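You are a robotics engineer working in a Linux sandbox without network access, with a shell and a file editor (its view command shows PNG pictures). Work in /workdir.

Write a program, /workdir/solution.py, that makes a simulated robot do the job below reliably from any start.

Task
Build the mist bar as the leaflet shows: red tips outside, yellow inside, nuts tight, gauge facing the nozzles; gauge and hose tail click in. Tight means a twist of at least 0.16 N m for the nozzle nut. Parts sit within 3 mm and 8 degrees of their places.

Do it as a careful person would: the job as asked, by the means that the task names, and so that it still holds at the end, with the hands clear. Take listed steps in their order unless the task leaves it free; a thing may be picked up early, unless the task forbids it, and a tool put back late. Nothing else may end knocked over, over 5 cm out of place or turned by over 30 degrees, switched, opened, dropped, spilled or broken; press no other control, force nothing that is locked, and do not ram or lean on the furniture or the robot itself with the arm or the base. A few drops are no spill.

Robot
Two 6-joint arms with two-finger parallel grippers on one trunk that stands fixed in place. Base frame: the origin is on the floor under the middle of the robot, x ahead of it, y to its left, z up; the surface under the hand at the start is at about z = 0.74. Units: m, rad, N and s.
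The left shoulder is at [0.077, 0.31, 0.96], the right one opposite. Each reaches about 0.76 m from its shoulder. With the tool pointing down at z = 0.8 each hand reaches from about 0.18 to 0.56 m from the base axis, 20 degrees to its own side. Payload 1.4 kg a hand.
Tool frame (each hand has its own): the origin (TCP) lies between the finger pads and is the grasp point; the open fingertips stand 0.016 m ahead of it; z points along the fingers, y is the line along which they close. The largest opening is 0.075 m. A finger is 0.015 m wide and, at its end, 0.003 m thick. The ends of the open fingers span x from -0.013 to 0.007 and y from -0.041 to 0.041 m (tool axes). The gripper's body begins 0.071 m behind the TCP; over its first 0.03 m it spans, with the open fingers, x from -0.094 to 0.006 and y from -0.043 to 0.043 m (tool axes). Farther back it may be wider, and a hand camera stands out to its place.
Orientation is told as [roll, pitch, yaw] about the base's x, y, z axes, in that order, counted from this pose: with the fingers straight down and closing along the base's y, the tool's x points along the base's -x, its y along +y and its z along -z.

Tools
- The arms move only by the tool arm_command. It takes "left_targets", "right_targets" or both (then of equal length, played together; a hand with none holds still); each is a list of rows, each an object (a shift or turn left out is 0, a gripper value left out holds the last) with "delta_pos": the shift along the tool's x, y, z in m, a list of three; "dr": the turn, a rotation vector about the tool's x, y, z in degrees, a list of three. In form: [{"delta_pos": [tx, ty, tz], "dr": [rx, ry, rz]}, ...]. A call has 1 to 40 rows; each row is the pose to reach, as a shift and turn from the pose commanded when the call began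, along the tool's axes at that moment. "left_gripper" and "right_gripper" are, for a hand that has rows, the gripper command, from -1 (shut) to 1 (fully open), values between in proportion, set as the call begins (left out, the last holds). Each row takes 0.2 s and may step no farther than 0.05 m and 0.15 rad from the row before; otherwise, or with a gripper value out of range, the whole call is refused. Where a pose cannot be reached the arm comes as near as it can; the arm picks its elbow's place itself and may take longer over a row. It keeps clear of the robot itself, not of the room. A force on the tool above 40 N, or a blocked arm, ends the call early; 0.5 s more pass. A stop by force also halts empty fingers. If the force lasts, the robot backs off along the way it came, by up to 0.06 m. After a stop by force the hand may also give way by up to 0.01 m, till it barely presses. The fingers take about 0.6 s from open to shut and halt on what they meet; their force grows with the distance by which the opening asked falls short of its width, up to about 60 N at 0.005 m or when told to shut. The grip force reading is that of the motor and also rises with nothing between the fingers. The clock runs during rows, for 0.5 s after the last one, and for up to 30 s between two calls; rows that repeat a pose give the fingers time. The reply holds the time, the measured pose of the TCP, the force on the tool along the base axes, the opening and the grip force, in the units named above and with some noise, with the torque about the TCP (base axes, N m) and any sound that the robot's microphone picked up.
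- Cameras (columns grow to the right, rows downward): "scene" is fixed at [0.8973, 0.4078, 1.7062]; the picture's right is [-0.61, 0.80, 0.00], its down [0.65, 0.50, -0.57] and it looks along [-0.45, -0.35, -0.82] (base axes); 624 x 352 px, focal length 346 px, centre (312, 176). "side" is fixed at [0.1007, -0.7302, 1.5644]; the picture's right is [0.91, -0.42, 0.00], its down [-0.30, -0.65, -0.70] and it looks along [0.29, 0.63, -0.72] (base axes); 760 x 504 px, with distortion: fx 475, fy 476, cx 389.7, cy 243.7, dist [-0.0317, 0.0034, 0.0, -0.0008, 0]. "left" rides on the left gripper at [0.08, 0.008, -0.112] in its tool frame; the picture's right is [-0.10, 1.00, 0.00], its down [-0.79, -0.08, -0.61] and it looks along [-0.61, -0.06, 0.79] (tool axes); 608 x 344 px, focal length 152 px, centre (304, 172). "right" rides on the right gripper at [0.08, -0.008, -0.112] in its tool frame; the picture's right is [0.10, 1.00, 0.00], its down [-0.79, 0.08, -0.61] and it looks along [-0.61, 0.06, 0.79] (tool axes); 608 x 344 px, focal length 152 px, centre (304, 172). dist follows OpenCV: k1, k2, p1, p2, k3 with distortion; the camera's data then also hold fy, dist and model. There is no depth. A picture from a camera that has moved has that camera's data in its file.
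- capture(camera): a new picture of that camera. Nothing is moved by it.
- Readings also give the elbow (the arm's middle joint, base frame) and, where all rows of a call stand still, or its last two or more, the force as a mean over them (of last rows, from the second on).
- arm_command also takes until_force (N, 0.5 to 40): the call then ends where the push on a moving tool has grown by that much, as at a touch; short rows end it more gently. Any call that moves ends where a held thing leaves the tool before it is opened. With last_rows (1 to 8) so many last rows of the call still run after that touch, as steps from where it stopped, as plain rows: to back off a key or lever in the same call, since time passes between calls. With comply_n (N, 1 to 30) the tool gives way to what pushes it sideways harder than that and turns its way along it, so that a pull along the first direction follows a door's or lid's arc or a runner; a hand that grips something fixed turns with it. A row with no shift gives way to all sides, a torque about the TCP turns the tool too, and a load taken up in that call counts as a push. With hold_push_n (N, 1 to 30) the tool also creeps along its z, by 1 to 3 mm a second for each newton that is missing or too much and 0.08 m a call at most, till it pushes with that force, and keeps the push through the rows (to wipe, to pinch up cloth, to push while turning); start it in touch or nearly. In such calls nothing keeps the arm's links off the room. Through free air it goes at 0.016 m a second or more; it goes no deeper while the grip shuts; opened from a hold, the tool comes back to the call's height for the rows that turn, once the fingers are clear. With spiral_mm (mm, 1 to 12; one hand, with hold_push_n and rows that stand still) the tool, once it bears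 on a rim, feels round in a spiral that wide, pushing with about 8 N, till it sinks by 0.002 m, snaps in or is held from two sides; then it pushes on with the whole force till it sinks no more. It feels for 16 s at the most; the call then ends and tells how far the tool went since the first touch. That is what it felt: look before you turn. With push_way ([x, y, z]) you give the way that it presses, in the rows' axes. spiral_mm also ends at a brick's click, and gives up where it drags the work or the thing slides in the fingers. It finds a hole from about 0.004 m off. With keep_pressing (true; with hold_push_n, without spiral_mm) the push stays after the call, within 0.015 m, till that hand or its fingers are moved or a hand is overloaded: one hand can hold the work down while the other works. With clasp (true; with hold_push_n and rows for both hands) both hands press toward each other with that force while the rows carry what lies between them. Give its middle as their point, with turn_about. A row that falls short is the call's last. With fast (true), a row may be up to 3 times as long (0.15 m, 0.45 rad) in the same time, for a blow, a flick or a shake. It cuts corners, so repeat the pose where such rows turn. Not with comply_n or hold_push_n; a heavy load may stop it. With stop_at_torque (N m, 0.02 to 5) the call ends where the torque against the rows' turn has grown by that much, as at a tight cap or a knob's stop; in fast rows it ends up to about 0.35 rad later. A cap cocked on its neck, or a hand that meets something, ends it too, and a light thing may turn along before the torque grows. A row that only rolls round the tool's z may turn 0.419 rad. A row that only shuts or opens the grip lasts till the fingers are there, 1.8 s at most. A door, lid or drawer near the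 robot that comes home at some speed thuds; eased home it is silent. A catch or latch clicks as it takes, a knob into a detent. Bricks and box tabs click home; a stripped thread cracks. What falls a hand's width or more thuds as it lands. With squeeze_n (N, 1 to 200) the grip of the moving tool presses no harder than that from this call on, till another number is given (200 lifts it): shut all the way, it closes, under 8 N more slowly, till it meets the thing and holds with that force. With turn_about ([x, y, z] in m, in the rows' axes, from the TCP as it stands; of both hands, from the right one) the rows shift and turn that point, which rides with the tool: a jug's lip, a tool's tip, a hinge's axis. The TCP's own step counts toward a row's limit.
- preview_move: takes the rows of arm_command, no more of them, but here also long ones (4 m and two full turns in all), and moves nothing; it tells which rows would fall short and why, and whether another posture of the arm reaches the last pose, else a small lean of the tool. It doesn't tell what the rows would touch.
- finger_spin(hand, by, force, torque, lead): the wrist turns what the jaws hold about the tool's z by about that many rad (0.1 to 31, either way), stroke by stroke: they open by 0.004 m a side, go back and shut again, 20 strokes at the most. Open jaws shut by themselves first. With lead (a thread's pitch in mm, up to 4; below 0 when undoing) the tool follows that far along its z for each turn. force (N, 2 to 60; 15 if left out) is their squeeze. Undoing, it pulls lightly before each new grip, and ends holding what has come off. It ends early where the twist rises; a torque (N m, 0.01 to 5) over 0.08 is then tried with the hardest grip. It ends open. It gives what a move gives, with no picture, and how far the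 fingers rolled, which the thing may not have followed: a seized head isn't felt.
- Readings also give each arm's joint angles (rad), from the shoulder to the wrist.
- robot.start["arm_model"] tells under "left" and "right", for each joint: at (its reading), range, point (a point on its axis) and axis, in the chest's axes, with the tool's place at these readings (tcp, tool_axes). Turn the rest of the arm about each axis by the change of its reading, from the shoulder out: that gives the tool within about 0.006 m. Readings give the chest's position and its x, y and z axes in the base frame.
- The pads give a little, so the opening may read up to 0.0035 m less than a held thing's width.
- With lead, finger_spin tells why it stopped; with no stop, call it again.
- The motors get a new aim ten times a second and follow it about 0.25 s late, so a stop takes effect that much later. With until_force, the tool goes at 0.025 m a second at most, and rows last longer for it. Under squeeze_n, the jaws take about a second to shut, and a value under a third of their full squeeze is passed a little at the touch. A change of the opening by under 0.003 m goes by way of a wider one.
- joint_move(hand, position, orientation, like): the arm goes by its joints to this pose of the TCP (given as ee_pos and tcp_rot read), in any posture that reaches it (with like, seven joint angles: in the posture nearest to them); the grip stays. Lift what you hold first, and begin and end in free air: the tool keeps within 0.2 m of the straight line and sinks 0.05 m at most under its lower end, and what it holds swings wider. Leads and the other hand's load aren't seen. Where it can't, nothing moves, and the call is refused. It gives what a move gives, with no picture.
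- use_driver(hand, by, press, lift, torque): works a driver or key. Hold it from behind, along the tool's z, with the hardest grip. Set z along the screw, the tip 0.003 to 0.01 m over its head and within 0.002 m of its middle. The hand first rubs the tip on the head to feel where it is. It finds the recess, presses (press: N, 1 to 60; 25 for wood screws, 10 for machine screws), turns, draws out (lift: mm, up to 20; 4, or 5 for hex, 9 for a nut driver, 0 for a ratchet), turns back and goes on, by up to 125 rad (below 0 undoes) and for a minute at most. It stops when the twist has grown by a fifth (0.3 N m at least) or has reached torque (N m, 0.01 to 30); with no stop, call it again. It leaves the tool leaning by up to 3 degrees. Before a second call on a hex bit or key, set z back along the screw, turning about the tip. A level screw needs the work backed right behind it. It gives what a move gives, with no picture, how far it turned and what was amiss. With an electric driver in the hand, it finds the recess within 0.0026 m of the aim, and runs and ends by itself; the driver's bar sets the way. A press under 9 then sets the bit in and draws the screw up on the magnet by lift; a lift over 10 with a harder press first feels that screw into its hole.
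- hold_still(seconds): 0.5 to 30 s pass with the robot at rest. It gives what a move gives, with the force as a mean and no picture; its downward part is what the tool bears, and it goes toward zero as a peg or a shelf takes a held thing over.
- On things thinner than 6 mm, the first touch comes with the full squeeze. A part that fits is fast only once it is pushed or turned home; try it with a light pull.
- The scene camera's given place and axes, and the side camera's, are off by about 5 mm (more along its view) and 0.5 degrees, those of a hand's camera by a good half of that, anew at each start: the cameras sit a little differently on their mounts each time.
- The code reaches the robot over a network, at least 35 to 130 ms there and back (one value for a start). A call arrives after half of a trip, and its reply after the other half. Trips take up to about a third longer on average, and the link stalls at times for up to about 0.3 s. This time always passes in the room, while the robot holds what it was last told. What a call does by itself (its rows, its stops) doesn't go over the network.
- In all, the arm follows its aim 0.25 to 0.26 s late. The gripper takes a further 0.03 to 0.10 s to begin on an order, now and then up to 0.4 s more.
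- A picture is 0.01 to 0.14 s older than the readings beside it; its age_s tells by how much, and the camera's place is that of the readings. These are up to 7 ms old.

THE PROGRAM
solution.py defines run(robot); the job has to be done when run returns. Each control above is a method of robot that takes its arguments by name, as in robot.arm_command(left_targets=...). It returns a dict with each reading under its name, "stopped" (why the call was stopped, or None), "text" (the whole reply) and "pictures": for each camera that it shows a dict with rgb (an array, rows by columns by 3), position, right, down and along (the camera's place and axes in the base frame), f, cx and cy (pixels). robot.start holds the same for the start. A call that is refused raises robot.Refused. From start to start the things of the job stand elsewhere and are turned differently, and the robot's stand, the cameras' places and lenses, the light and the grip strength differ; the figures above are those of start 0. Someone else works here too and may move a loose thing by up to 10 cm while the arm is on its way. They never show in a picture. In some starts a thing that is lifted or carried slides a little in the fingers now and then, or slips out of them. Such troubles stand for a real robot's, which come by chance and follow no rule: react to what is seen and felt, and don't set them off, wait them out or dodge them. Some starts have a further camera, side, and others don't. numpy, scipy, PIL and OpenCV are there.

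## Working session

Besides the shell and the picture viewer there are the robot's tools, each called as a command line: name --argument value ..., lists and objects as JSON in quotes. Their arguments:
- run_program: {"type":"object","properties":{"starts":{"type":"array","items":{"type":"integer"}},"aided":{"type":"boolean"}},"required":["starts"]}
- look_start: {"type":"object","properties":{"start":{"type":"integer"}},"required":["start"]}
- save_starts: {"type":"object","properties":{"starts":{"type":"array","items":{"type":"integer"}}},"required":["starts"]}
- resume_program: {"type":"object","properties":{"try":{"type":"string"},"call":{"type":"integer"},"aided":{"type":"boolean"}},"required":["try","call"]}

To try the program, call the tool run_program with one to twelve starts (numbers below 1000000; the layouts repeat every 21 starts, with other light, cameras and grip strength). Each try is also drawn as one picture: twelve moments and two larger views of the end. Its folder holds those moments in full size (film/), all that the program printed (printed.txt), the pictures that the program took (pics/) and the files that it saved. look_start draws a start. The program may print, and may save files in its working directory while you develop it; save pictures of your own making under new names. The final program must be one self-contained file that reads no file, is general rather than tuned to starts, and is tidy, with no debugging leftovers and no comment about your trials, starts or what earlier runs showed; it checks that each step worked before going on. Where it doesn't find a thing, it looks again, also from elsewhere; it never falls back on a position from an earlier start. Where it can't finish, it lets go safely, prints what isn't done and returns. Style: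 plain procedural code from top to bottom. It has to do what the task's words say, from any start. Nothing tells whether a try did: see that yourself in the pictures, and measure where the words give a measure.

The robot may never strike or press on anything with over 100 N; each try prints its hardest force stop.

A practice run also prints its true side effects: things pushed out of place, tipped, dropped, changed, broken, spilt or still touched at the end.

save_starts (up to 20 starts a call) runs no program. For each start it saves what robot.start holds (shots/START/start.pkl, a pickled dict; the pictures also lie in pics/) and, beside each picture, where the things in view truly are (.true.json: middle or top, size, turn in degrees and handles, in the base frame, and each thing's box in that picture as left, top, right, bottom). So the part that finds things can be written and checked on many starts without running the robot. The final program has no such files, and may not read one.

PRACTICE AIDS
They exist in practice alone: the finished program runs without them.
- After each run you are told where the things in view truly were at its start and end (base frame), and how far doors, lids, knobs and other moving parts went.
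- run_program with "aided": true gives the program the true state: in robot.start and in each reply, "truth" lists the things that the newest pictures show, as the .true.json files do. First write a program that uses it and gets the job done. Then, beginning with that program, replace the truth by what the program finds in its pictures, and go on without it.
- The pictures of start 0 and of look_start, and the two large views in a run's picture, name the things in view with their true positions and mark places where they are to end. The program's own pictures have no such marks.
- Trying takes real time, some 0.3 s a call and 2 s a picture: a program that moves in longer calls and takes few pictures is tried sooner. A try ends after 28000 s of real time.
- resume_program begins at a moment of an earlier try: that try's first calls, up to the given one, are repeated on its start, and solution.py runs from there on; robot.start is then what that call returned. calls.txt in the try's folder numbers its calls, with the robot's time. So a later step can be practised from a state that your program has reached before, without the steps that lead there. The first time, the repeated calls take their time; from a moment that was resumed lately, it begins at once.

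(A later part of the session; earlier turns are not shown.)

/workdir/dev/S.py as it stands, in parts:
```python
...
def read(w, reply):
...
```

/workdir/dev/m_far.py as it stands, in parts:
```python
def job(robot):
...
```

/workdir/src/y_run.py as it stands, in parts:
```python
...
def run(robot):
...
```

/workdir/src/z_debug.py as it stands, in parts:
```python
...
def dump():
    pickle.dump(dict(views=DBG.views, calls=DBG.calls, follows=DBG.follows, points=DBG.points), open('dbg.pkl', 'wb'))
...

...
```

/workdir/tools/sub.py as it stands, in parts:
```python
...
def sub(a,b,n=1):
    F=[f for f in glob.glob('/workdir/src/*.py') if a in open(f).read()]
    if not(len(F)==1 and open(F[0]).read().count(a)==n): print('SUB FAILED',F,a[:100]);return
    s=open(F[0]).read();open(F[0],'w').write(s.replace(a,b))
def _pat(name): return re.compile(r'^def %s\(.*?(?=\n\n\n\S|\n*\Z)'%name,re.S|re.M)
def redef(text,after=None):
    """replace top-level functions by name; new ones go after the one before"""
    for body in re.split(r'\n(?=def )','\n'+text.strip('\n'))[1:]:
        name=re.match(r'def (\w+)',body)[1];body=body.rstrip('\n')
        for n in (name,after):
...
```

```bash
cd /workdir; ls; wc -l src/*; cat src/y_run.py; echo ------; cat src/z_debug.py; echo -----; cat /tmp/src_018/z_debug.py | tail -30
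```

```text
dev
pics
runs
shots
solution.py
src
start0
tools
v
  143 src/a_base.py
   97 src/b_shapes.py
  177 src/c_see.py
  174 src/d_calib.py
  290 src/e_move.py
  201 src/f_survey.py
  296 src/g_plan.py
  327 src/h_hand.py
  132 src/y_run.py
   99 src/z_debug.py
 1936 total
# ---------------------------------------------------------------- the job

def begin(robot):
    """The program's picture of the world, before it has looked round."""
    w = Record(robot=robot, x=np.zeros(51), furniture=[], parts=[], mirages=[], fitted={},
               busy=None, heard="", turned=None, surveys=0, calibrated=False,
               P=spread(ARM_DOUBT, ARM_DOUBT, CAMERA_DOUBT, CAMERA_DOUBT, PLACE_DOUBT),
               fixed=[c for c in ("scene", "side") if c in robot.start["pictures"]],
               arm={hand: Record(trail=np.array([-FRICTION, FRICTION]), part=None, adrift=True, load=0)
                    for hand in HANDS})
    w.x[SLOT["manifold"]] = -5                      # out of the way until it has been seen
    read(w, robot.start)
    for hand, arm in w.arm.items():
        arm.aim = arm.q
        arm.mount = inv(arm.told) @ develop(hand, robot.start["pictures"][hand]).told
    return w


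def candidates(w, step):
    """The loose parts that may go to a step's seat; left parts are best for left seats."""
    kind = STEPS[step][0]
    seats = sorted((s for s in range(len(STEPS)) if STEPS[s][0] == kind and s not in w.fitted),
                   key=lambda s: (manifold_pose(w.x) @ STEPS[s][1])[1, 3])
    parts = sorted((p for p in w.parts if p.kind == kind), key=lambda p: mark(p)[1])
    port = (manifold_pose(w.x) @ STEPS[step][1])[:2, 3]
    costs = [abs(i - seats.index(step)) + .6 * len(p.troubles) - 9 * (norm(mark(p)[:2] - port) < .03)
             for i, p in enumerate(parts)]
    return [parts[i] for i in np.argsort(costs)]


def pick_up(w, part, seat):
    """Inspects a part, plans its way to a seat and lifts it; returns the plan, or None."""
    seen_by = []
    while True:
        plan = route(w, part, seat)
        hand = plan.hand if plan else min(HANDS, key=lambda h: norm(mark(part) - BASE[h]))
        if seen_by[-1:] == [hand] or len(seen_by) > 2:
            break
        seen_by.append(hand)
        if not inspect(w, hand, part):
            log("   GONE", part.kind, mark(part))  #D
            w.mirages.append((part.kind, mark(part)))
            survey(w)
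            return None
    if plan is None or not take(w, hand, part, plan):
        log("   NOT TAKEN", plan is None)  #D
        part.troubles.append((hand, part.T @ plan.grasp if plan else part.T))
        return None
    w.parts = [p for p in w.parts if p is not part]
    rise(w, hand, .025, step=.007)
    if plan.shaky:
        put_aside(w, hand, free_spots(w, part, mark(part)))
        return None
    return plan


def tip_is_missing(w, step, views):
    """Whether the views show no tip in a nut; if so, the tip's step is to be done again."""
    for earlier, (kind, seat) in list(w.fitted.items()):
        if "tip" in kind and seat[0, 3] == STEPS[step][1][0, 3]:
            top = placed(manifold_pose(w.x) @ seat, [rod(5, 13, 18, KINDS[kind].colour)])
            shown = np.concatenate([true_colours(view, top) for view in views])
            if len(shown) and shown.mean() < .15:
                log("   TIP MISSING", shown.mean())  #D
                del w.fitted[earlier]
                return True
    return False


def insert(w, step):
    """Makes one try at putting a step's part into its port, or brings it a leg nearer."""
    (kind, seat), parts = STEPS[step], candidates(w, step)
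    if not parts:
        w.mirages = w.mirages[w.surveys % 2:]
        survey(w)
        return False
    part = parts[0]
    blocker = in_the_way(w, part, seat)
    if blocker:
        plan = pick_up(w, blocker, dict(STEPS)[blocker.kind])
        if plan:
            put_aside(w, plan.hand, [s for s in free_spots(w, blocker) if norm(s - mark(part)) > .23])
        return False
    plan = pick_up(w, part, seat)
    if plan is None:
        return False
    hand, w.heard = plan.hand, ""
    if plan.stop is not None and set_down(w, hand, plan.stop @ spins(kind)):
        return False
    entered = holds(w, hand) and feel_in(w, hand, seat)
    if holds(w, hand) and not entered:
        put_aside(w, hand)
        return False
    clicked = entered and kind in ("hose tail", "gauge") and press_home(w, hand)
    let_go(w, hand, part.opening)
    views = seen_seated(w, hand, kind, seat @ up(KINDS[kind].rest))
    if clicked or views and not (kind == "nut" and tip_is_missing(w, step, views)):
        return True
    log("   NOT SEATED")  #D
    part.T, part.upright = manifold_pose(w.x) @ seat @ up(min(KINDS[kind].rims)), False
    if entered and inspect(w, hand, part):
        w.parts.append(part)
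    else:
        survey(w)
    return False


def work_on(w, step):
    """Makes one try at a step of the leaflet, and notes it as fitted once that is checked."""
    kind, seat = STEPS[step]
    log("STEP", step, kind, "call", DBG.n); checkpoint(w)  #D
    if w.turned is None and insert(w, step):
        w.turned = 0
    if w.turned is not None and (kind != "nut" or tighten(w, seat)):
        w.fitted[step], w.turned = (kind, seat), None


def run(robot):
    robot = Spy(robot)  #D
    w = begin(robot)
    restore(w)  #D
    for hand in HANDS:
        park(w, hand)
    for step in range(len(STEPS)):
        for _ in range(12):
            if step not in w.fitted:
                work_on(w, step)
        if step not in w.fitted:
            print("Not done:", ", ".join(kind for kind, _ in STEPS[step:]))
            break
    for hand in HANDS:
        park(w, hand)
------


# ======================================================== debugging only
import pickle, time, traceback, sys, os, resource
np.set_printoptions(precision=4, suppress=True, linewidth=200)
DBG = Record(views=[], calls=[], follows=[], truth=[], clock=0., t0=time.time(), out=None, quiet=False, verbose=False, name='', tl=[], n=0, points={}, cap=2900, begun=0, progress=0, step=-1)
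TRUE_NAMES = {'nozzle strainer': 'strainer', 'red spray tip': 'red tip', 'yellow spray tip': 'yellow tip', 'nozzle nut': 'nut', 'hose tail': 'hose tail', 'pressure gauge': 'gauge'}
HALF = {'strainer': .0155, 'red tip': .009, 'yellow tip': .009, 'nut': .011, 'hose tail': .028, 'gauge': .0395}

def log(*a):
    if DBG.quiet: return
    print('%4.0f' % DBG.clock, *a, file=DBG.out or sys.stdout, flush=True)

class Spy:
    def __init__(s, robot):
        s.robot = robot; s.start = robot.start; s.Refused = robot.Refused
        if s.start.get('clock', 1) > 0:
            s.start = dict(robot.hold_still(seconds=.5)); s.start['pictures'] = {h: robot.capture(camera=h)['pictures'][h] for h in HANDS}
        DBG.truth = robot.start.get('truth') or []; DBG.out = open('out.txt', 'w'); DBG.t0 = time.time(); DBG.begun = DBG.progress = robot.start.get('clock', 0)
    def __getattr__(s, name):
        def call(**k):
            DBG.n += 1
            if DBG.clock - DBG.begun > DBG.cap or DBG.clock - DBG.progress > 600: raise TimeoutError
            r = getattr(s.robot, name)(**k)
            DBG.truth = r.get('truth') or DBG.truth; DBG.clock = r.get('clock', DBG.clock)
            return r
        return call

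def note_call(w, hand, options):
    r = w.reply
    ex = {k: v for k, v in r.items() if not k.startswith(('left_', 'right_', 'chest', 'text', 'truth', 'pictures', 'clock', 'stop')) and 'allow a turn' not in k}
    if ex or r['stopped']: log('   !', hand, r['stopped'], ex, r[hand + '_ft_force'])
    DBG.calls.append(dict(hand=hand, aim=w.arm[hand].aim, q=w.arm[hand].q, clock=r['clock'], F=r[hand + '_ft_force'], M=r[hand + '_torque'], gap=w.arm[hand].gap))

def note_follow(w, hand, path, lead, way, learn):
    DBG.follows.append(dict(hand=hand, path=np.array(path), lead=lead, way=way, learn=learn, q=w.arm[hand].q, clock=DBG.clock))

def note_view(w, view):
    view.index = len(DBG.views)
    d = {k: v for k, v in vars(view).items() if k not in ('rgb', 'tones', 'maps', 'free', 'bare')}
    os.makedirs('views', exist_ok=True); cv2.imwrite('views/%d.png' % view.index, view.rgb); del view.rgb
    d.update(file=os.path.abspath('views/%d.png' % view.index), free=np.packbits(view.free > .5), bare=np.packbits(view.bare > .5), truth=DBG.truth, clock=DBG.clock, x=w.x.copy(), P=w.P.astype(np.float32), name=sys._getframe(3).f_code.co_name if sys._getframe(2).f_code.co_name == 'look' else 'survey', fitted=dict(w.fitted), parts=[(p.kind, p.T) for p in w.parts], furniture=w.furniture)
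    if view.camera in HANDS:
        a = w.arm[view.camera]; d.update(aim=a.aim, gap=a.gap, held=(a.part.kind, a.part.grasp) if a.part else None)
    DBG.views.append(d)

def checkpoint(w):
    if len(w.fitted) > DBG.step: DBG.step, DBG.progress = len(w.fitted), max(DBG.clock, DBG.begun)
    d = {k: v for k, v in vars(w).items() if k not in ('robot', 'reply')}
    d['parts'] = [Record(**{k: v for k, v in vars(p).items() if k != 'views'}) for p in w.parts]
    DBG.points[DBG.n] = pickle.dumps(d)

def restore(w):
    import os
    if w.robot.start.get('clock', 1) > 0:
        run, n = open('/workdir/dev/resume.txt').read().split()
        vars(w).update(pickle.loads(pickle.load(open('/workdir/runs/%s/dbg.pkl' % run, 'rb'))['points'][int(n)]))
        for arm in w.arm.values(): arm.adrift = True
    DBG.w = w

def dump():
    pickle.dump(dict(views=DBG.views, calls=DBG.calls, follows=DBG.follows, points=DBG.points), open('dbg.pkl', 'wb'))
    print('sim %.0f s, real %.0f s, cpu %.0f s, %d views, %d MB' % (DBG.clock, time.time() - DBG.t0, time.process_time(), len(DBG.views), resource.getrusage(0).ru_maxrss / 1024))

def true_near(w, kind, point):
    m = [t for t in DBG.truth if 'manif' in t['name']]
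    if m: DBG.man = m[0]
    m = getattr(DBG, 'man', None)
    T = [t for t in DBG.truth if TRUE_NAMES.get(t['name']) == kind]
    if not m or not T: return None
    off = np.r_[w.x[48:50] - m['centre'][:2], 0]
    t = min(T, key=lambda t: norm(t['centre'] + off - point))
    return dict(t, c=t['centre'] + off, rel=apply(inv(manifold_pose(w.x)), t['centre'] + off), m=m)

def versus(w, part, T=None):
    c = apply(part.T if T is None else T, [0, 0, HALF[part.kind]]); t = true_near(w, part.kind, c)
    return 'err %s tilt %s yaw %s' % (((c - t['c']) * 1e3).round(1), t['tilt'], t['yaw']) if t else ''

def seated(w, kind, seat):
    c = apply(seat, [0, 0, HALF[kind]]); t = true_near(w, kind, apply(manifold_pose(w.x), c))
    return 'TRUE %s tilt %s yaw %s man %s %s' % (((t['rel'] - c) * 1e3).round(1), t['tilt'], t['yaw'], t['m']['centre'][:2], t['m']['yaw']) if t else ''

def note_parts(w):
    log('parts', len(w.parts), ' '.join('%s%.1f@%.3f,%.3f/%d' % (p.kind[0], p.merit, *mark(p)[:2], np.degrees(lean(p.T))) for p in w.parts))

def run(robot):
    robot = Spy(robot)  #D
    w, tries = begin(robot), [0] * len(STEPS)
    restore(w)  #D
    for hand in HANDS:
        park(w, hand)
    while left := [step for step in range(len(STEPS)) if step not in w.fitted]:
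        if tries[left[0]] == 14:
            print("Not done:", ", ".join(STEPS[step][0] for step in left))
            break
        tries[left[0]] += 1
        work_on(w, left[0])
    for hand in HANDS:
        park(w, hand)
-----
def dump():
    pickle.dump(dict(views=DBG.views, calls=DBG.calls, follows=DBG.follows, points=DBG.points), open('dbg.pkl', 'wb'))
    print('sim %.0f s, real %.0f s, cpu %.0f s, %d views, %d calls' % (DBG.clock, time.time() - DBG.t0, time.process_time(), len(DBG.views), len(DBG.calls)))

def true_near(w, kind, point):
    m = [t for t in DBG.truth if 'manif' in t['name']]
    if m: DBG.man = m[0]
    m = getattr(DBG, 'man', None)
    T = [t for t in DBG.truth if TRUE_NAMES.get(t['name']) == kind]
    if not m or not T: return None
    off = np.r_[w.x[48:50] - m['centre'][:2], 0]
    t = min(T, key=lambda t: norm(t['centre'] + off - point))
    return dict(t, c=t['centre'] + off, rel=apply(inv(manifold_pose(w.x)), t['centre'] + off), m=m)

def versus(w, part, T=None):
    c = apply(part.T if T is None else T, [0, 0, HALF[part.kind]]); t = true_near(w, part.kind, c)
    return 'err %s tilt %s yaw %s' % (((c - t['c']) * 1e3).round(1), t['tilt'], t['yaw']) if t else ''

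def seated(w, kind, seat):
    c = apply(seat, [0, 0, HALF[kind]]); t = true_near(w, kind, apply(manifold_pose(w.x), c))
    return 'TRUE %s tilt %s yaw %s man %s %s' % (((t['rel'] - c) * 1e3).round(1), t['tilt'], t['yaw'], t['m']['centre'][:2], t['m']['yaw']) if t else ''

def note_parts(w):
    log('parts', len(w.parts), ' '.join('%s%.1f@%.3f,%.3f/%d' % (p.kind[0], p.merit, *mark(p)[:2], np.degrees(lean(p.T))) for p in w.parts))

def run(robot, job=run):
    try: job(robot)
    except TimeoutError: print('TIMEOUT')
    except Exception: traceback.print_exc(file=sys.stdout)
    print('fitted', len(DBG.w.fitted)); dump()
```

```bash
cd /workdir; cat tools/build.py tools/sub.py tools/g; ls tools dev runs | head -150; df -h . | tail -1; free -m
```

```text
import glob,sys,re
def source(debug=True):
    s=''.join(open(f).read() for f in sorted(glob.glob('/workdir/src/[a-y]_*.py')))
    if not debug: s=''.join(l for l in s.splitlines(True) if not l.rstrip().endswith('#D'))
    return s.rstrip()+'\n'
if __name__=='__main__':
    mode=sys.argv[1] if len(sys.argv)>1 else 'lib'
    dbg=open('/workdir/src/z_debug.py').read()
    open('/workdir/dev/S.py','w').write(source()+dbg)
    if mode=='final': open('/workdir/solution.py','w').write(source(False))
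    elif mode!='lib': open('/workdir/solution.py','w').write(source()+dbg+(open(mode).read() if mode!='debug' else ''))
import glob,re
def sub(a,b,n=1):
    F=[f for f in glob.glob('/workdir/src/*.py') if a in open(f).read()]
    if not(len(F)==1 and open(F[0]).read().count(a)==n): print('SUB FAILED',F,a[:100]);return
    s=open(F[0]).read();open(F[0],'w').write(s.replace(a,b))
def _pat(name): return re.compile(r'^def %s\(.*?(?=\n\n\n\S|\n*\Z)'%name,re.S|re.M)
def redef(text,after=None):
    """replace top-level functions by name; new ones go after the one before"""
    for body in re.split(r'\n(?=def )','\n'+text.strip('\n'))[1:]:
        name=re.match(r'def (\w+)',body)[1];body=body.rstrip('\n')
        for n in (name,after):
            F=[f for f in glob.glob('/workdir/src/*.py') if _pat(n).search(open(f).read())]
            if F:
                s=open(F[0]).read();open(F[0],'w').write(_pat(n).sub(lambda m:body if n==name else m[0]+'\n\n\n'+body,s,1));break
        else: print('REDEF FAILED',name)
        after=name
def drop(name):
    for f in glob.glob('/workdir/src/*.py'):
        s=open(f).read();m=_pat(name).search(s)
        if m: open(f,'w').write(s[:m.start()]+s[m.end():].lstrip('\n'))
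#!/bin/bash
# g RUN t0 t1 pattern
awk -v a=$2 -v b=$3 '$1>=a && $1<=b' /workdir/runs/$1/out.txt | grep -E "${4:-.}" | grep -v -E "${5:- cal }" | sed 's/  */ /g; s/\[ /[/g; s/ \]/]/g; s/ man \[.*//' | cut -c1-${W:-150}
dev:
S.py
__pycache__
cal.pkl
m_env.py
m_far.py
m_fric.py
m_nudge.py
m_survey.py
m_tip.py
v0.py
x0.py
x1.py

runs:
003_start0
004_start0
005_start0
005_start1
005_start3
006_start3
007_start0
007_start1
007_start3
008_start0
008_start3
009_start0
010_start0
010_start1
010_start3
011_start0
011_start10
011_start12
011_start14
011_start16
011_start17
011_start2
011_start20
011_start3
011_start5
011_start8
011_start9
012_start1
012_start14
013_start1
013_start14
013_start15
014_start14
015_start1
015_start14
015_start15
015_start3
016_start1
016_start14
016_start3
017_start0
018_start11
018_start15
018_start16
018_start2
018_start20
018_start3
018_start4
018_start5
018_start6
018_start7
018_start8
018_start9
019_start12
019_start16
019_start20
019_start29
019_start37
019_start41
019_start62
019_start8

tools:
build.py
calls.py
common.py
crop.py
dips.py
fr.py
g
jumps.py
lib.py
mock0.py
mont.py
pv.py
q1.py
q10.py
q11.py
q12.py
q13.py
q14.py
q15.py
q16.py
q17.py
q18.py
q19.py
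q2.py
q20.py
q21.py
q3.py
q4.py
q5.py
q6.py
q7.py
q8.py
q9.py
r1.py
r2.py
r3.py
r4.py
r5.py
r6.py
sub.py
t1.py
t2.py
t3.py
t4.py
t5.py
t6.py
t7.py
t8.py
/dev/vda        252G  6.3G   75G   8% /
               total        used        free      shared  buff/cache   available
Mem:            3984         371        3123          13         731        3613
Swap:              0           0           0
```

```bash
cd /workdir; python - <<'E'
import re
z=open('src/z_debug.py').read()
i=z.index('def run(robot):')
new=z[i:]
z=z[:i]+'''def run(robot, job=run):
    try: job(robot)
    except TimeoutError: print('TIMEOUT')
    except Exception: traceback.print_exc(file=sys.stdout)
    print('fitted', len(DBG.w.fitted)); dump()
'''
open('src/z_debug.py','w').write(z)
y=open('src/y_run.py').read()
y=y[:y.index('def run(robot):')]+new.rstrip()+'\n'
open('src/y_run.py','w').write(y)
s=open('tools/sub.py').read().replace("glob.glob('/workdir/src/*.py') if _pat(n)","sorted(glob.glob('/workdir/src/*.py')) if _pat(n)")
open('tools/sub.py','w').write(s)
E
python tools/build.py debug; cat src/a_base.py src/b_shapes.py src/c_see.py
```

```text
"""Builds the mist bar: strainers, red and yellow tips, nuts, hose tail, gauge.

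The manifold serves as the calibration target for both arms and all cameras.
Every loose part is found by its colour, measured from close by, carried (by way
of a free spot on the table if it must be turned or handed over) and felt into
its port.  Poses are 4 x 4 matrices; units are m, rad and N, shapes are in mm.
"""
import functools
import itertools
from types import SimpleNamespace as Record

import cv2
import numpy as np
from scipy.spatial.transform import Rotation


# ---------------------------------------------------------------- geometry

def norm(v):
    return np.linalg.norm(v, axis=-1)


def frame(p=(0, 0, 0), R=np.eye(3)):
    p = np.asarray(p, float)
    T = np.zeros(np.broadcast_shapes(p.shape[:-1], R.shape[:-2]) + (4, 4))
    T[..., :3, :3], T[..., :3, 3], T[..., 3, 3] = R, p, 1
    return T


def up(z):
    return frame(np.multiply.outer(z, [0, 0, 1]))


def turn(axis, angle):
    i, j = {"x": (1, 2), "y": (2, 0), "z": (0, 1)}[axis]
    T = np.zeros(np.shape(angle) + (4, 4)) + np.eye(4)
    T[..., i, i] = T[..., j, j] = np.cos(angle)
    T[..., j, i] = np.sin(angle)
    T[..., i, j] = -T[..., j, i]
    return T


def inv(T):
    R = np.swapaxes(T[..., :3, :3], -1, -2)
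    return frame(-(R @ T[..., :3, 3:])[..., 0], R)


def apply(T, points):
    return np.asarray(points) @ T[:3, :3].T + T[:3, 3]


def apply_all(poses, points):
    return points @ np.swapaxes(poses[..., :3, :3], -1, -2) + poses[..., None, :3, 3]


def shift(d):
    """Pose from a translation and a rotation vector."""
    return frame(d[..., :3], Rotation.from_rotvec(d[..., 3:]).as_matrix())


def unshift(T):
    return np.concatenate([T[..., :3, 3], Rotation.from_matrix(T[..., :3, :3]).as_rotvec()], -1)


def about(point, T):
    """The turn T, carried out about a point."""
    return frame(point) @ T @ frame(-np.asarray(point))


def lean(T):
    return np.arccos(np.clip(T[2, 2], -1, 1))


def spread(*sigmas):
    return np.diag(np.hstack(sigmas) ** 2)


def doubt_at(T, *sigmas):
    """Covariance of a body's pose, given along and about the axes of a frame T within it."""
    A = np.kron(np.eye(2), T[:3, :3])
    A[:3, 3:] = np.cross(T[:3, 3], T[:3, :3].T).T
    return A @ spread(*sigmas) @ A.T


# ---------------------------------------------------------------- the arms

HANDS = ("left", "right")
BASE = {"left": np.array([.06, .3, .96]), "right": np.array([.06, -.3, .96])}
UPPER, FORE, CRANK = .264, np.hypot(.245, .06), np.arctan2(.06, .245)
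FLANGE = turn("y", np.pi / 2) @ frame([.044, 0, .1664])
LOW = np.array([-2.583, -1.535, CRANK + .2, -1.535, -1.535, -2.059])
HIGH = np.array([2.583, 2.059, 3.054, 1.535, 1.535, 2.059])
STIFFNESS = np.array([80, 80, 80, 10, 10, 10.])
FRICTION = np.array([6, 14, 13, 12, 8, 7]) / 1e3    # how far a joint trails its command
DOWN = np.diag([-1., 1, -1, 1])
PINCH = .011                                        # grasp point, ahead of the TCP


def forward(hand, q):
    return (frame(BASE[hand]) @ turn("z", q[..., 0]) @ frame([.02, 0, 0]) @ turn("y", q[..., 1])
            @ up(UPPER) @ turn("y", q[..., 2] - np.pi / 2) @ frame([.245, 0, .06])
            @ turn("y", q[..., 3]) @ frame([.074, 0, 0]) @ turn("z", -q[..., 4])
            @ turn("x", q[..., 5]) @ FLANGE)


def inverse(hand, T):
    """Joint angles for tool poses; beyond reach the elbow comes out under its limit."""
    wrist = T @ inv(FLANGE)
    p = wrist[..., :3, 3] - BASE[hand]
    swing = np.arctan2(p[..., 1], p[..., 0])
    M = turn("z", -swing) @ wrist
    pitch = np.arctan2(-M[..., 2, 0], M[..., 0, 0])
    r = norm(p[..., :2]) - .02 - .074 * np.cos(pitch)
    z = p[..., 2] + .074 * np.sin(pitch)
    c = (r * r + z * z - UPPER ** 2 - FORE ** 2) / (2 * UPPER * FORE)
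    bend = np.arccos(np.clip(c, -1, 1))
    shoulder = np.arctan2(r, z) - np.arctan2(FORE * np.sin(bend), UPPER + FORE * np.cos(bend))
    return np.stack([swing, shoulder, bend + CRANK, pitch - shoulder - bend - CRANK + np.pi / 2,
                     -np.arcsin(np.clip(M[..., 1, 0], -1, 1)),
                     np.arctan2(-M[..., 1, 2], M[..., 1, 1])], -1)


def jacobian(hand, q):
    """Motion of the tool, in its own axes, for each joint."""
    return unshift(inv(forward(hand, q)) @ forward(hand, q + 1e-6 * np.eye(6))).T * 1e6


def pinch(point, heading, tilt):
    """Tool pose with its grasp point at point, leaning by tilt toward heading."""
    return frame(point) @ turn("z", heading) @ turn("y", -tilt) @ DOWN @ up(-PINCH)


def bearing(hand, point):
    return np.arctan2(point[1] - BASE[hand][1], point[0] - BASE[hand][0])


def finger(side, gap):
    """Corners of a finger in the tool frame."""
    return np.array([(x, side * (gap / 2 + y), z)
                     for back, thick, z in ((-.004, .003, .016), (-.094, .03, -.071))
                     for x in (back, .007) for y in (0, thick)])


# ---------------------------------------------------------------- shapes

def rod(radius, z0, z1, colour=None, x=0, y=0, bores=(0, 0)):
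    return Record(T=frame(np.array([x, y, (z0 + z1) / 2]) / 1e3), round=True, colour=colour,
                  half=np.array([radius, radius, (z1 - z0) / 2]) / 1e3, bores=bores)


def block(x, y, half_x, half_y, z0, z1, colour=None):
    return Record(T=frame(np.array([x, y, (z0 + z1) / 2]) / 1e3), round=False, colour=colour,
                  half=np.array([half_x, half_y, (z1 - z0) / 2]) / 1e3, bores=None)


def placed(T, solids):
    return [Record(**{**vars(s), "T": T @ s.T}) for s in solids]


def corners(solids):
    square = np.array(list(itertools.product((-1, 1), repeat=3)))
    ring = np.array([(np.cos(a), np.sin(a), z) for a in np.arange(12) * np.pi / 6 for z in (-1, 1)])
    return np.vstack([apply(s.T, (ring if s.round else square) * s.half) for s in solids])


def distance(solid, points):
    """Signed distance of points from a solid."""
    p = np.abs(apply(inv(solid.T), points))
    if solid.round:
        d = np.stack([np.hypot(p[..., 0], p[..., 1]), p[..., 2]], -1) - solid.half[1:]
    else:
        d = p - solid.half
    return norm(np.maximum(d, 0)) + np.minimum(d.max(-1), 0)


def entry(solids, eye, rays):
    """Where rays from eye enter each solid, in units of their length; inf where they miss."""
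    T, h = np.array([s.T for s in solids]), np.array([s.half for s in solids])[..., None] - 2e-4
    R = np.swapaxes(T[:, :3, :3], 1, 2)
    o, d = R @ (eye - T[:, :3, 3])[..., None], R @ rays.T + 1e-12
    a, b = (-h - o) / d, (h - o) / d
    near, far = np.minimum(a, b).max(1), np.maximum(a, b).min(1)
    A, B, C = ((u * v)[:, :2].sum(1) for u, v in ((d, d), (d, o), (o, o)))
    radius = np.array([[s.half[0] - 2e-4 if s.round else 9] for s in solids])
    root = np.sqrt(np.maximum(B * B - A * (C - radius ** 2), 0))
    near, far = np.maximum(near, (-B - root) / A), np.minimum(far, (root - B) / A)
    return np.where(far > np.maximum(near, 0), near, np.inf)


TABLE = .74
NOZZLES = (-87, -29, 29, 87)
MANIFOLD = ([block(0, -21, 119, 17, 12, 44), block(0, 47, 80.6, 16, 12, 44),
             block(0, 13.5, 11.7, 17.5, 16, 39),
             block(-98, 0, 16, 67, 0, 10), block(98, 0, 16, 67, 0, 10),
             rod(10.5, 44, 60, "yellow", -58, 47, (4.7, 0)),
             rod(12, 44, 55.7, None, 58, 47), rod(13, 55.7, 60, "blue", 58, 47, (6.6, 0))]
            + [rod(11.5, 44, 58.4, "yellow", x, -21) for x in NOZZLES]
            + [rod(9.5, 58.4, 70, None, x, -21, (6, 0)) for x in NOZZLES])
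LEAFLET = placed(turn("x", np.radians(60)), [block(0, 150, 210, 150, 0, 3)])
BOARD = [block(0, 0, 128, 133, 0, 8)]
HOLDERS = ([rod(11.5, 8, 18, None, 0, 30, (6.5, 0))],
           [rod(9.5, 8, 21, None, 0, 85, (5, 0))]
           + [rod(11, 8, 18, None, x, -85, (6, 0)) for x in (-90, -30, 30, 90)]
           + [rod(9.5, 8, 12, None, x, -7, (4.5, 0)) for x in (-90, -30, 30, 90)])


def spray_tip(colour):
    return Record(body=[rod(4.1, .6, 4, colour), rod(8.5, 4, 6.5, colour), rod(5.25, 6.5, 17.9, colour)],
                  colour=colour, mark=.009, hold=.016, widths=[.011], lying=103,
                  rims=[.004], rest=0, play=.001, weight=0)


# A part's origin is its foot.  mark: height of its coloured bulk; hold: height of the grasp;
# widths: the openings at which it is held; lying: its lean when it lies; play: how far off it
# still enters its port.  Heights above its seat: rims, where a miss stops it; rest, where it sits.
KINDS = {
    "strainer": Record(body=[rod(5.5, 1, 22), rod(8.25, 22, 30.8, "green", bores=(4.8, 0))],
                       colour="green", mark=.0265, hold=.0265, widths=[.0165], lying=83,
                       rims=[.022], rest=0, play=.0012, weight=0),
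    "red tip": spray_tip("red"),
    "yellow tip": spray_tip("yellow"),
    "nut": Record(body=[rod(14, 0, 22, "black", bores=(6.3, 10))],
                  colour="black", mark=.011, hold=.014, widths=[.028], lying=90,
                  rims=[.011, .019], rest=.005, play=.0015, weight=.05),
    "hose tail": Record(body=[rod(6, 0, 14), rod(12, 14, 32, "blue"), rod(5, 32, 56)],
                        colour="blue", mark=.023, hold=.026, widths=[.0225], lying=90,
                        rims=[.014], rest=0, play=.0012, weight=.2),
    "gauge": Record(body=[rod(4.5, 0, 14, "yellow"), block(0, 0, 7, 7, 14, 29, "yellow")]
                    + placed(up(.054) @ turn("x", np.pi / 2), [rod(25, -11, 11)]),
                    colour="yellow", mark=.018, hold=.057, widths=[.0216, .049], lying=90,
                    rims=[.014], rest=0, play=.001, weight=.7),
}

# The leaflet's steps in their order: a kind of part and its seat on the manifold.
STEPS = [(kind, frame(np.array([x, y, z]) / 1e3)) for kind, xs, y, z in (
    ("strainer", NOZZLES, -21, 48), ("red tip", (-87, 87), -21, 75),
    ("yellow tip", (-29, 29), -21, 75), ("nut", NOZZLES, -21, 63),
    ("hose tail", (58,), 47, 46), ("gauge", (-58,), 47, 46)) for x in xs]


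# ---------------------------------------------------------------- pictures

OPPONENT = np.array([[.33, .33, .33], [1.5, -1.5, 0], [.75, .75, -1.5]], np.float32)


def ramp(x, zero, one):
    return np.clip((x - zero) / (one - zero), 0, 1)


def colour_maps(rgb):
    """How well each pixel agrees with each colour, from 0 to 1."""
    log = np.log(rgb + 8)
    a, b = log[..., 0] - log[..., 1], log[..., 1] - log[..., 2]
    wood = (a + b > .33) & (np.abs(a - .23) < .14) & (np.abs(b - .3) < .14)
    if wood.mean() > .05:                           # the table top gives the white balance
        a, b = a - np.median(a[wood]) + .23, b - np.median(b[wood]) + .3
    light = rgb.max(-1)
    around = cv2.medianBlur(cv2.resize(light, None, fx=.25, fy=.25).astype(np.uint8), 21)
    shade = light / (cv2.resize(around, light.shape[::-1]) + np.float32(5))
    return {"green": ramp(a, -.12, -.38) * ramp(b, 0, .12),
            "red": ramp(a, .5, .85) * ramp(b - a, .1, -.2),
            "yellow": ramp(b, .55, .85) * ramp(a, -.15, 0) * ramp(b - a, .05, .25),
            "blue": ramp(b, -.15, -.4) * ramp(a, .05, -.1),
            "black": ramp(shade, .62, .42) * ramp(np.abs(a) + np.abs(b), .65, .4),
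            "wood": ramp(a + b, .32, .42) * ramp(a, .5, .4) * ramp(b, .6, .5)}


def develop(camera, picture):
    """A view: a camera's data, and its picture's tones, colour maps and usable pixels in 64ths."""
    K = np.array([[picture["f"], 0, picture["cx"] - .5],
                  [0, picture.get("fy", picture["f"]), picture["cy"] - .5], [0, 0, 1]])
    rgb = np.ascontiguousarray(picture["rgb"])
    if picture.get("dist") is not None:
        rgb = cv2.undistort(rgb, K, np.array(picture["dist"], float))
    smooth = cv2.GaussianBlur(rgb.astype(np.float32), (0, 0), .6)
    U, _, V = np.linalg.svd(np.array([picture[k] for k in ("right", "down", "along")]).T)
    return Record(camera=camera, K=K, told=frame(picture["position"], U @ V),
                  rgb=rgb,  #D
                  tones=np.int16(smooth @ OPPONENT.T * 64), free=np.full(rgb.shape[:2], 64, np.uint8),
                  maps={colour: np.uint8(m * 64) for colour, m in colour_maps(smooth).items()})


def pixels(view, points):
    """Pixel positions of points that are given in the camera's frame."""
    return points @ view.K[:2].T / np.maximum(points[..., 2:], 1e-3)


def rays(view, uv):
    return np.concatenate([uv, np.ones_like(uv[..., :1])], -1) @ (
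        view.pose[:3, :3] @ np.linalg.inv(view.K)).T


def sample(image, uv, method=cv2.INTER_LINEAR):
    if not uv.size:
        return np.zeros(uv.shape[:-1] + image.shape[2:])
    flat = uv.reshape(len(uv), -1, 2).astype(np.float32)
    values = cv2.remap(image, flat, None, method, borderMode=cv2.BORDER_REPLICATE)
    return values.reshape(uv.shape[:-1] + image.shape[2:]) / np.float32(64)


def in_sight(view, points):
    """Which points, given in the world, fall on usable pixels."""
    seen = apply(inv(view.pose), points)
    uv = pixels(view, seen)
    inside = (uv > 2).all(-1) & (uv < np.array(view.free.shape[::-1]) - 3).all(-1)
    return inside & (seen[..., 2] > .015) & (sample(view.free, uv) > .5)


def within(view, mask):
    """The same view with other usable pixels."""
    return Record(**{**vars(view), "free": mask})


def blot(view, mask, points):
    """Clears the outline of points, given in the camera's frame, from a mask."""
    ahead, behind = points[points[:, 2] > .02], points[points[:, 2] <= .02]
    cuts = [a + (b - a) * (a[2] - .02) / (a[2] - b[2]) for a in ahead for b in behind]
    if len(ahead):
        uv = np.round(pixels(view, np.vstack([ahead] + cuts))).astype(np.int32)
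        cv2.fillConvexPoly(mask, cv2.convexHull(uv), 0)


def evenly(count):
    n = max(1, round(count))
    return (np.arange(n) + .5) / n * 2 - 1


@functools.cache
def solid_edges(half, bores, step):
    """Samples of a solid's edges: place, direction, and the normals of the two faces there."""
    rows, axes = [], np.eye(3)
    if bores is None:
        for i, sj, sk in itertools.product(range(3), (-1, 1), (-1, 1)):
            u, v = sj * axes[i - 1], sk * axes[i - 2]
            rows += [((u + v + s * axes[i]) * half, axes[i], u, v) for s in evenly(1.4 * half[i] / step)]
    for end, bore in zip((axes[2], -axes[2]), bores or ()):
        for radius in (half[0], bore / 1e3) if bore else half[:1]:
            for a in evenly(max(10, 2 * np.pi * radius / step)) * np.pi:
                out = np.array([np.cos(a), np.sin(a), 0])
                rows.append((radius * out + end * half, np.cross(end, out), end,
                             out if radius == half[0] else end))
    return np.array(rows)


def outline(view, solids, others):
    """Visible edge points of solids: places, pixels, outward normals and inner colours."""
    eye, to_camera, rows = view.pose[:3, 3], inv(view.pose), []
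    for solid in solids:
        middle, R, h = solid.T[:3, 3], solid.T[:3, :3], solid.half
        pixel = (middle - eye) @ view.pose[:3, 2] / view.K[0, 0]
        step = round(max(min(2 * pixel, .008), .0016, h.max() / 30), 3)
        edges, e = solid_edges(tuple(h), solid.bores, step), (eye - middle) @ R
        faces = (((e - edges[:, :1]) * edges[:, 2:]).sum(2) > 0).sum(1)
        p, d, rim = edges[faces > 0, 0], edges[faces > 0, 1], faces[faces > 0] == 1
        if solid.round:
            aside = np.arccos(h[0] / max(np.hypot(e[0], e[1]), h[0]))
            limbs = [(h[0] * np.cos(a), h[0] * np.sin(a), h[2] * s) for s in evenly(2 * h[2] / step)
                     for a in np.arctan2(e[1], e[0]) + np.array([-aside, aside])]
            p, d = np.vstack([p, limbs]), np.vstack([d, [(0, 0, 1)] * len(limbs)])
            rim = np.append(rim, [True] * len(limbs))
        rows.append((p @ R.T + middle, d @ R.T, p @ R.T, np.where(rim, solid.colour or "any", "")))
    p, d, out, colour = (np.concatenate(column) for column in zip(*rows))
    keep = in_sight(view, p) & (entry(solids + others, eye, p - eye) > 1).all(0)
    uv, ahead, outer = pixels(view, apply(to_camera, np.stack([p, p + 1e-4 * d, p + .01 * out])))
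    normal = (ahead - uv)[:, ::-1] * [1, -1]
    normal *= (np.sign(((outer - uv) * normal).sum(1) + 1e-15) / (norm(normal) + 1e-12))[:, None]
    return p[keep], uv[keep], normal[keep], colour[keep]


def edge_evidence(view, uv, normal, colour, reach):
    """Offsets and strengths of the picture's edges along each normal."""
    s = np.arange(-np.ceil(reach) - 1.5, np.ceil(reach) + 1.6, .5)
    line = uv[:, None] + s[:, None] * normal[:, None]
    tones = sample(view.tones, line, cv2.INTER_CUBIC)
    slope = norm(tones[:, 3:-1] - tones[:, 1:-3])
    a, b, c = slope[:, :-2], slope[:, 1:-1], slope[:, 2:]
    peak = (b > a) & (b >= c)
    strength = peak * b * b / (b * b + 64)
    for name in set(colour) & set(view.maps):
        inside = sample(view.maps[name], line[colour == name])
        strength[colour == name] *= np.clip(1.5 * inside[:, :-6], .15, 1)
    return s[3:-3] + peak * .25 * (a - c) / np.minimum(a - 2 * b + c, -1e-6), strength


def fit(views, body, T, doubt, widths, others=(), start=None):
    """Moves a body from the pose T, of covariance doubt, onto the edges in the views.

    widths are the matching tolerances in pixels, from coarse to fine.  A seventh unknown
    is how far blur swells the silhouette.  score tells what share of it found an edge."""
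    prior, stiffness = T, np.diag([0] * 6 + [8.])
    stiffness[:6, :6] = np.linalg.inv(doubt)
    T, d = T if start is None else start, np.zeros(7)
    for width in widths:
        rows = []
        for view in views:
            p, uv, normal, colour = outline(view, placed(T, body), list(others))
            if len(p):
                to_camera = inv(view.pose)
                c = apply(to_camera, p)
                g = np.c_[normal, -(normal * c[:, :2]).sum(1) / c[:, 2]] * view.K[0, 0] / c[:, 2:]
                g = g @ (to_camera @ T)[:3, :3]
                rows.append((np.c_[g, np.cross(apply(inv(T), p), g), colour != ""],
                             *edge_evidence(view, uv, normal, colour, 2.5 * width)))
        if not rows:
            return Record(T=prior, doubt=doubt, score=0, count=0)
        J, offset, strength = (np.concatenate(column) for column in zip(*rows))
        d[:6], pull = 0, stiffness[:, :6] @ unshift(inv(prior) @ T)
        for _ in range(6):
            match = strength * np.exp(-.5 * ((offset - (J @ d)[:, None]) / width) ** 2)
            total = match.sum(1)
            weight = 1 / (total + .25) / max(width, 1) ** 2
            left = np.linalg.inv(J.T * (weight * total) @ J + stiffness)
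            d = left @ (J.T @ (weight * (match * offset).sum(1)) - pull)
        T = T @ shift(d[:6])
    return Record(T=T, doubt=left[:6, :6], score=match.max(1).mean(), count=len(J))
```

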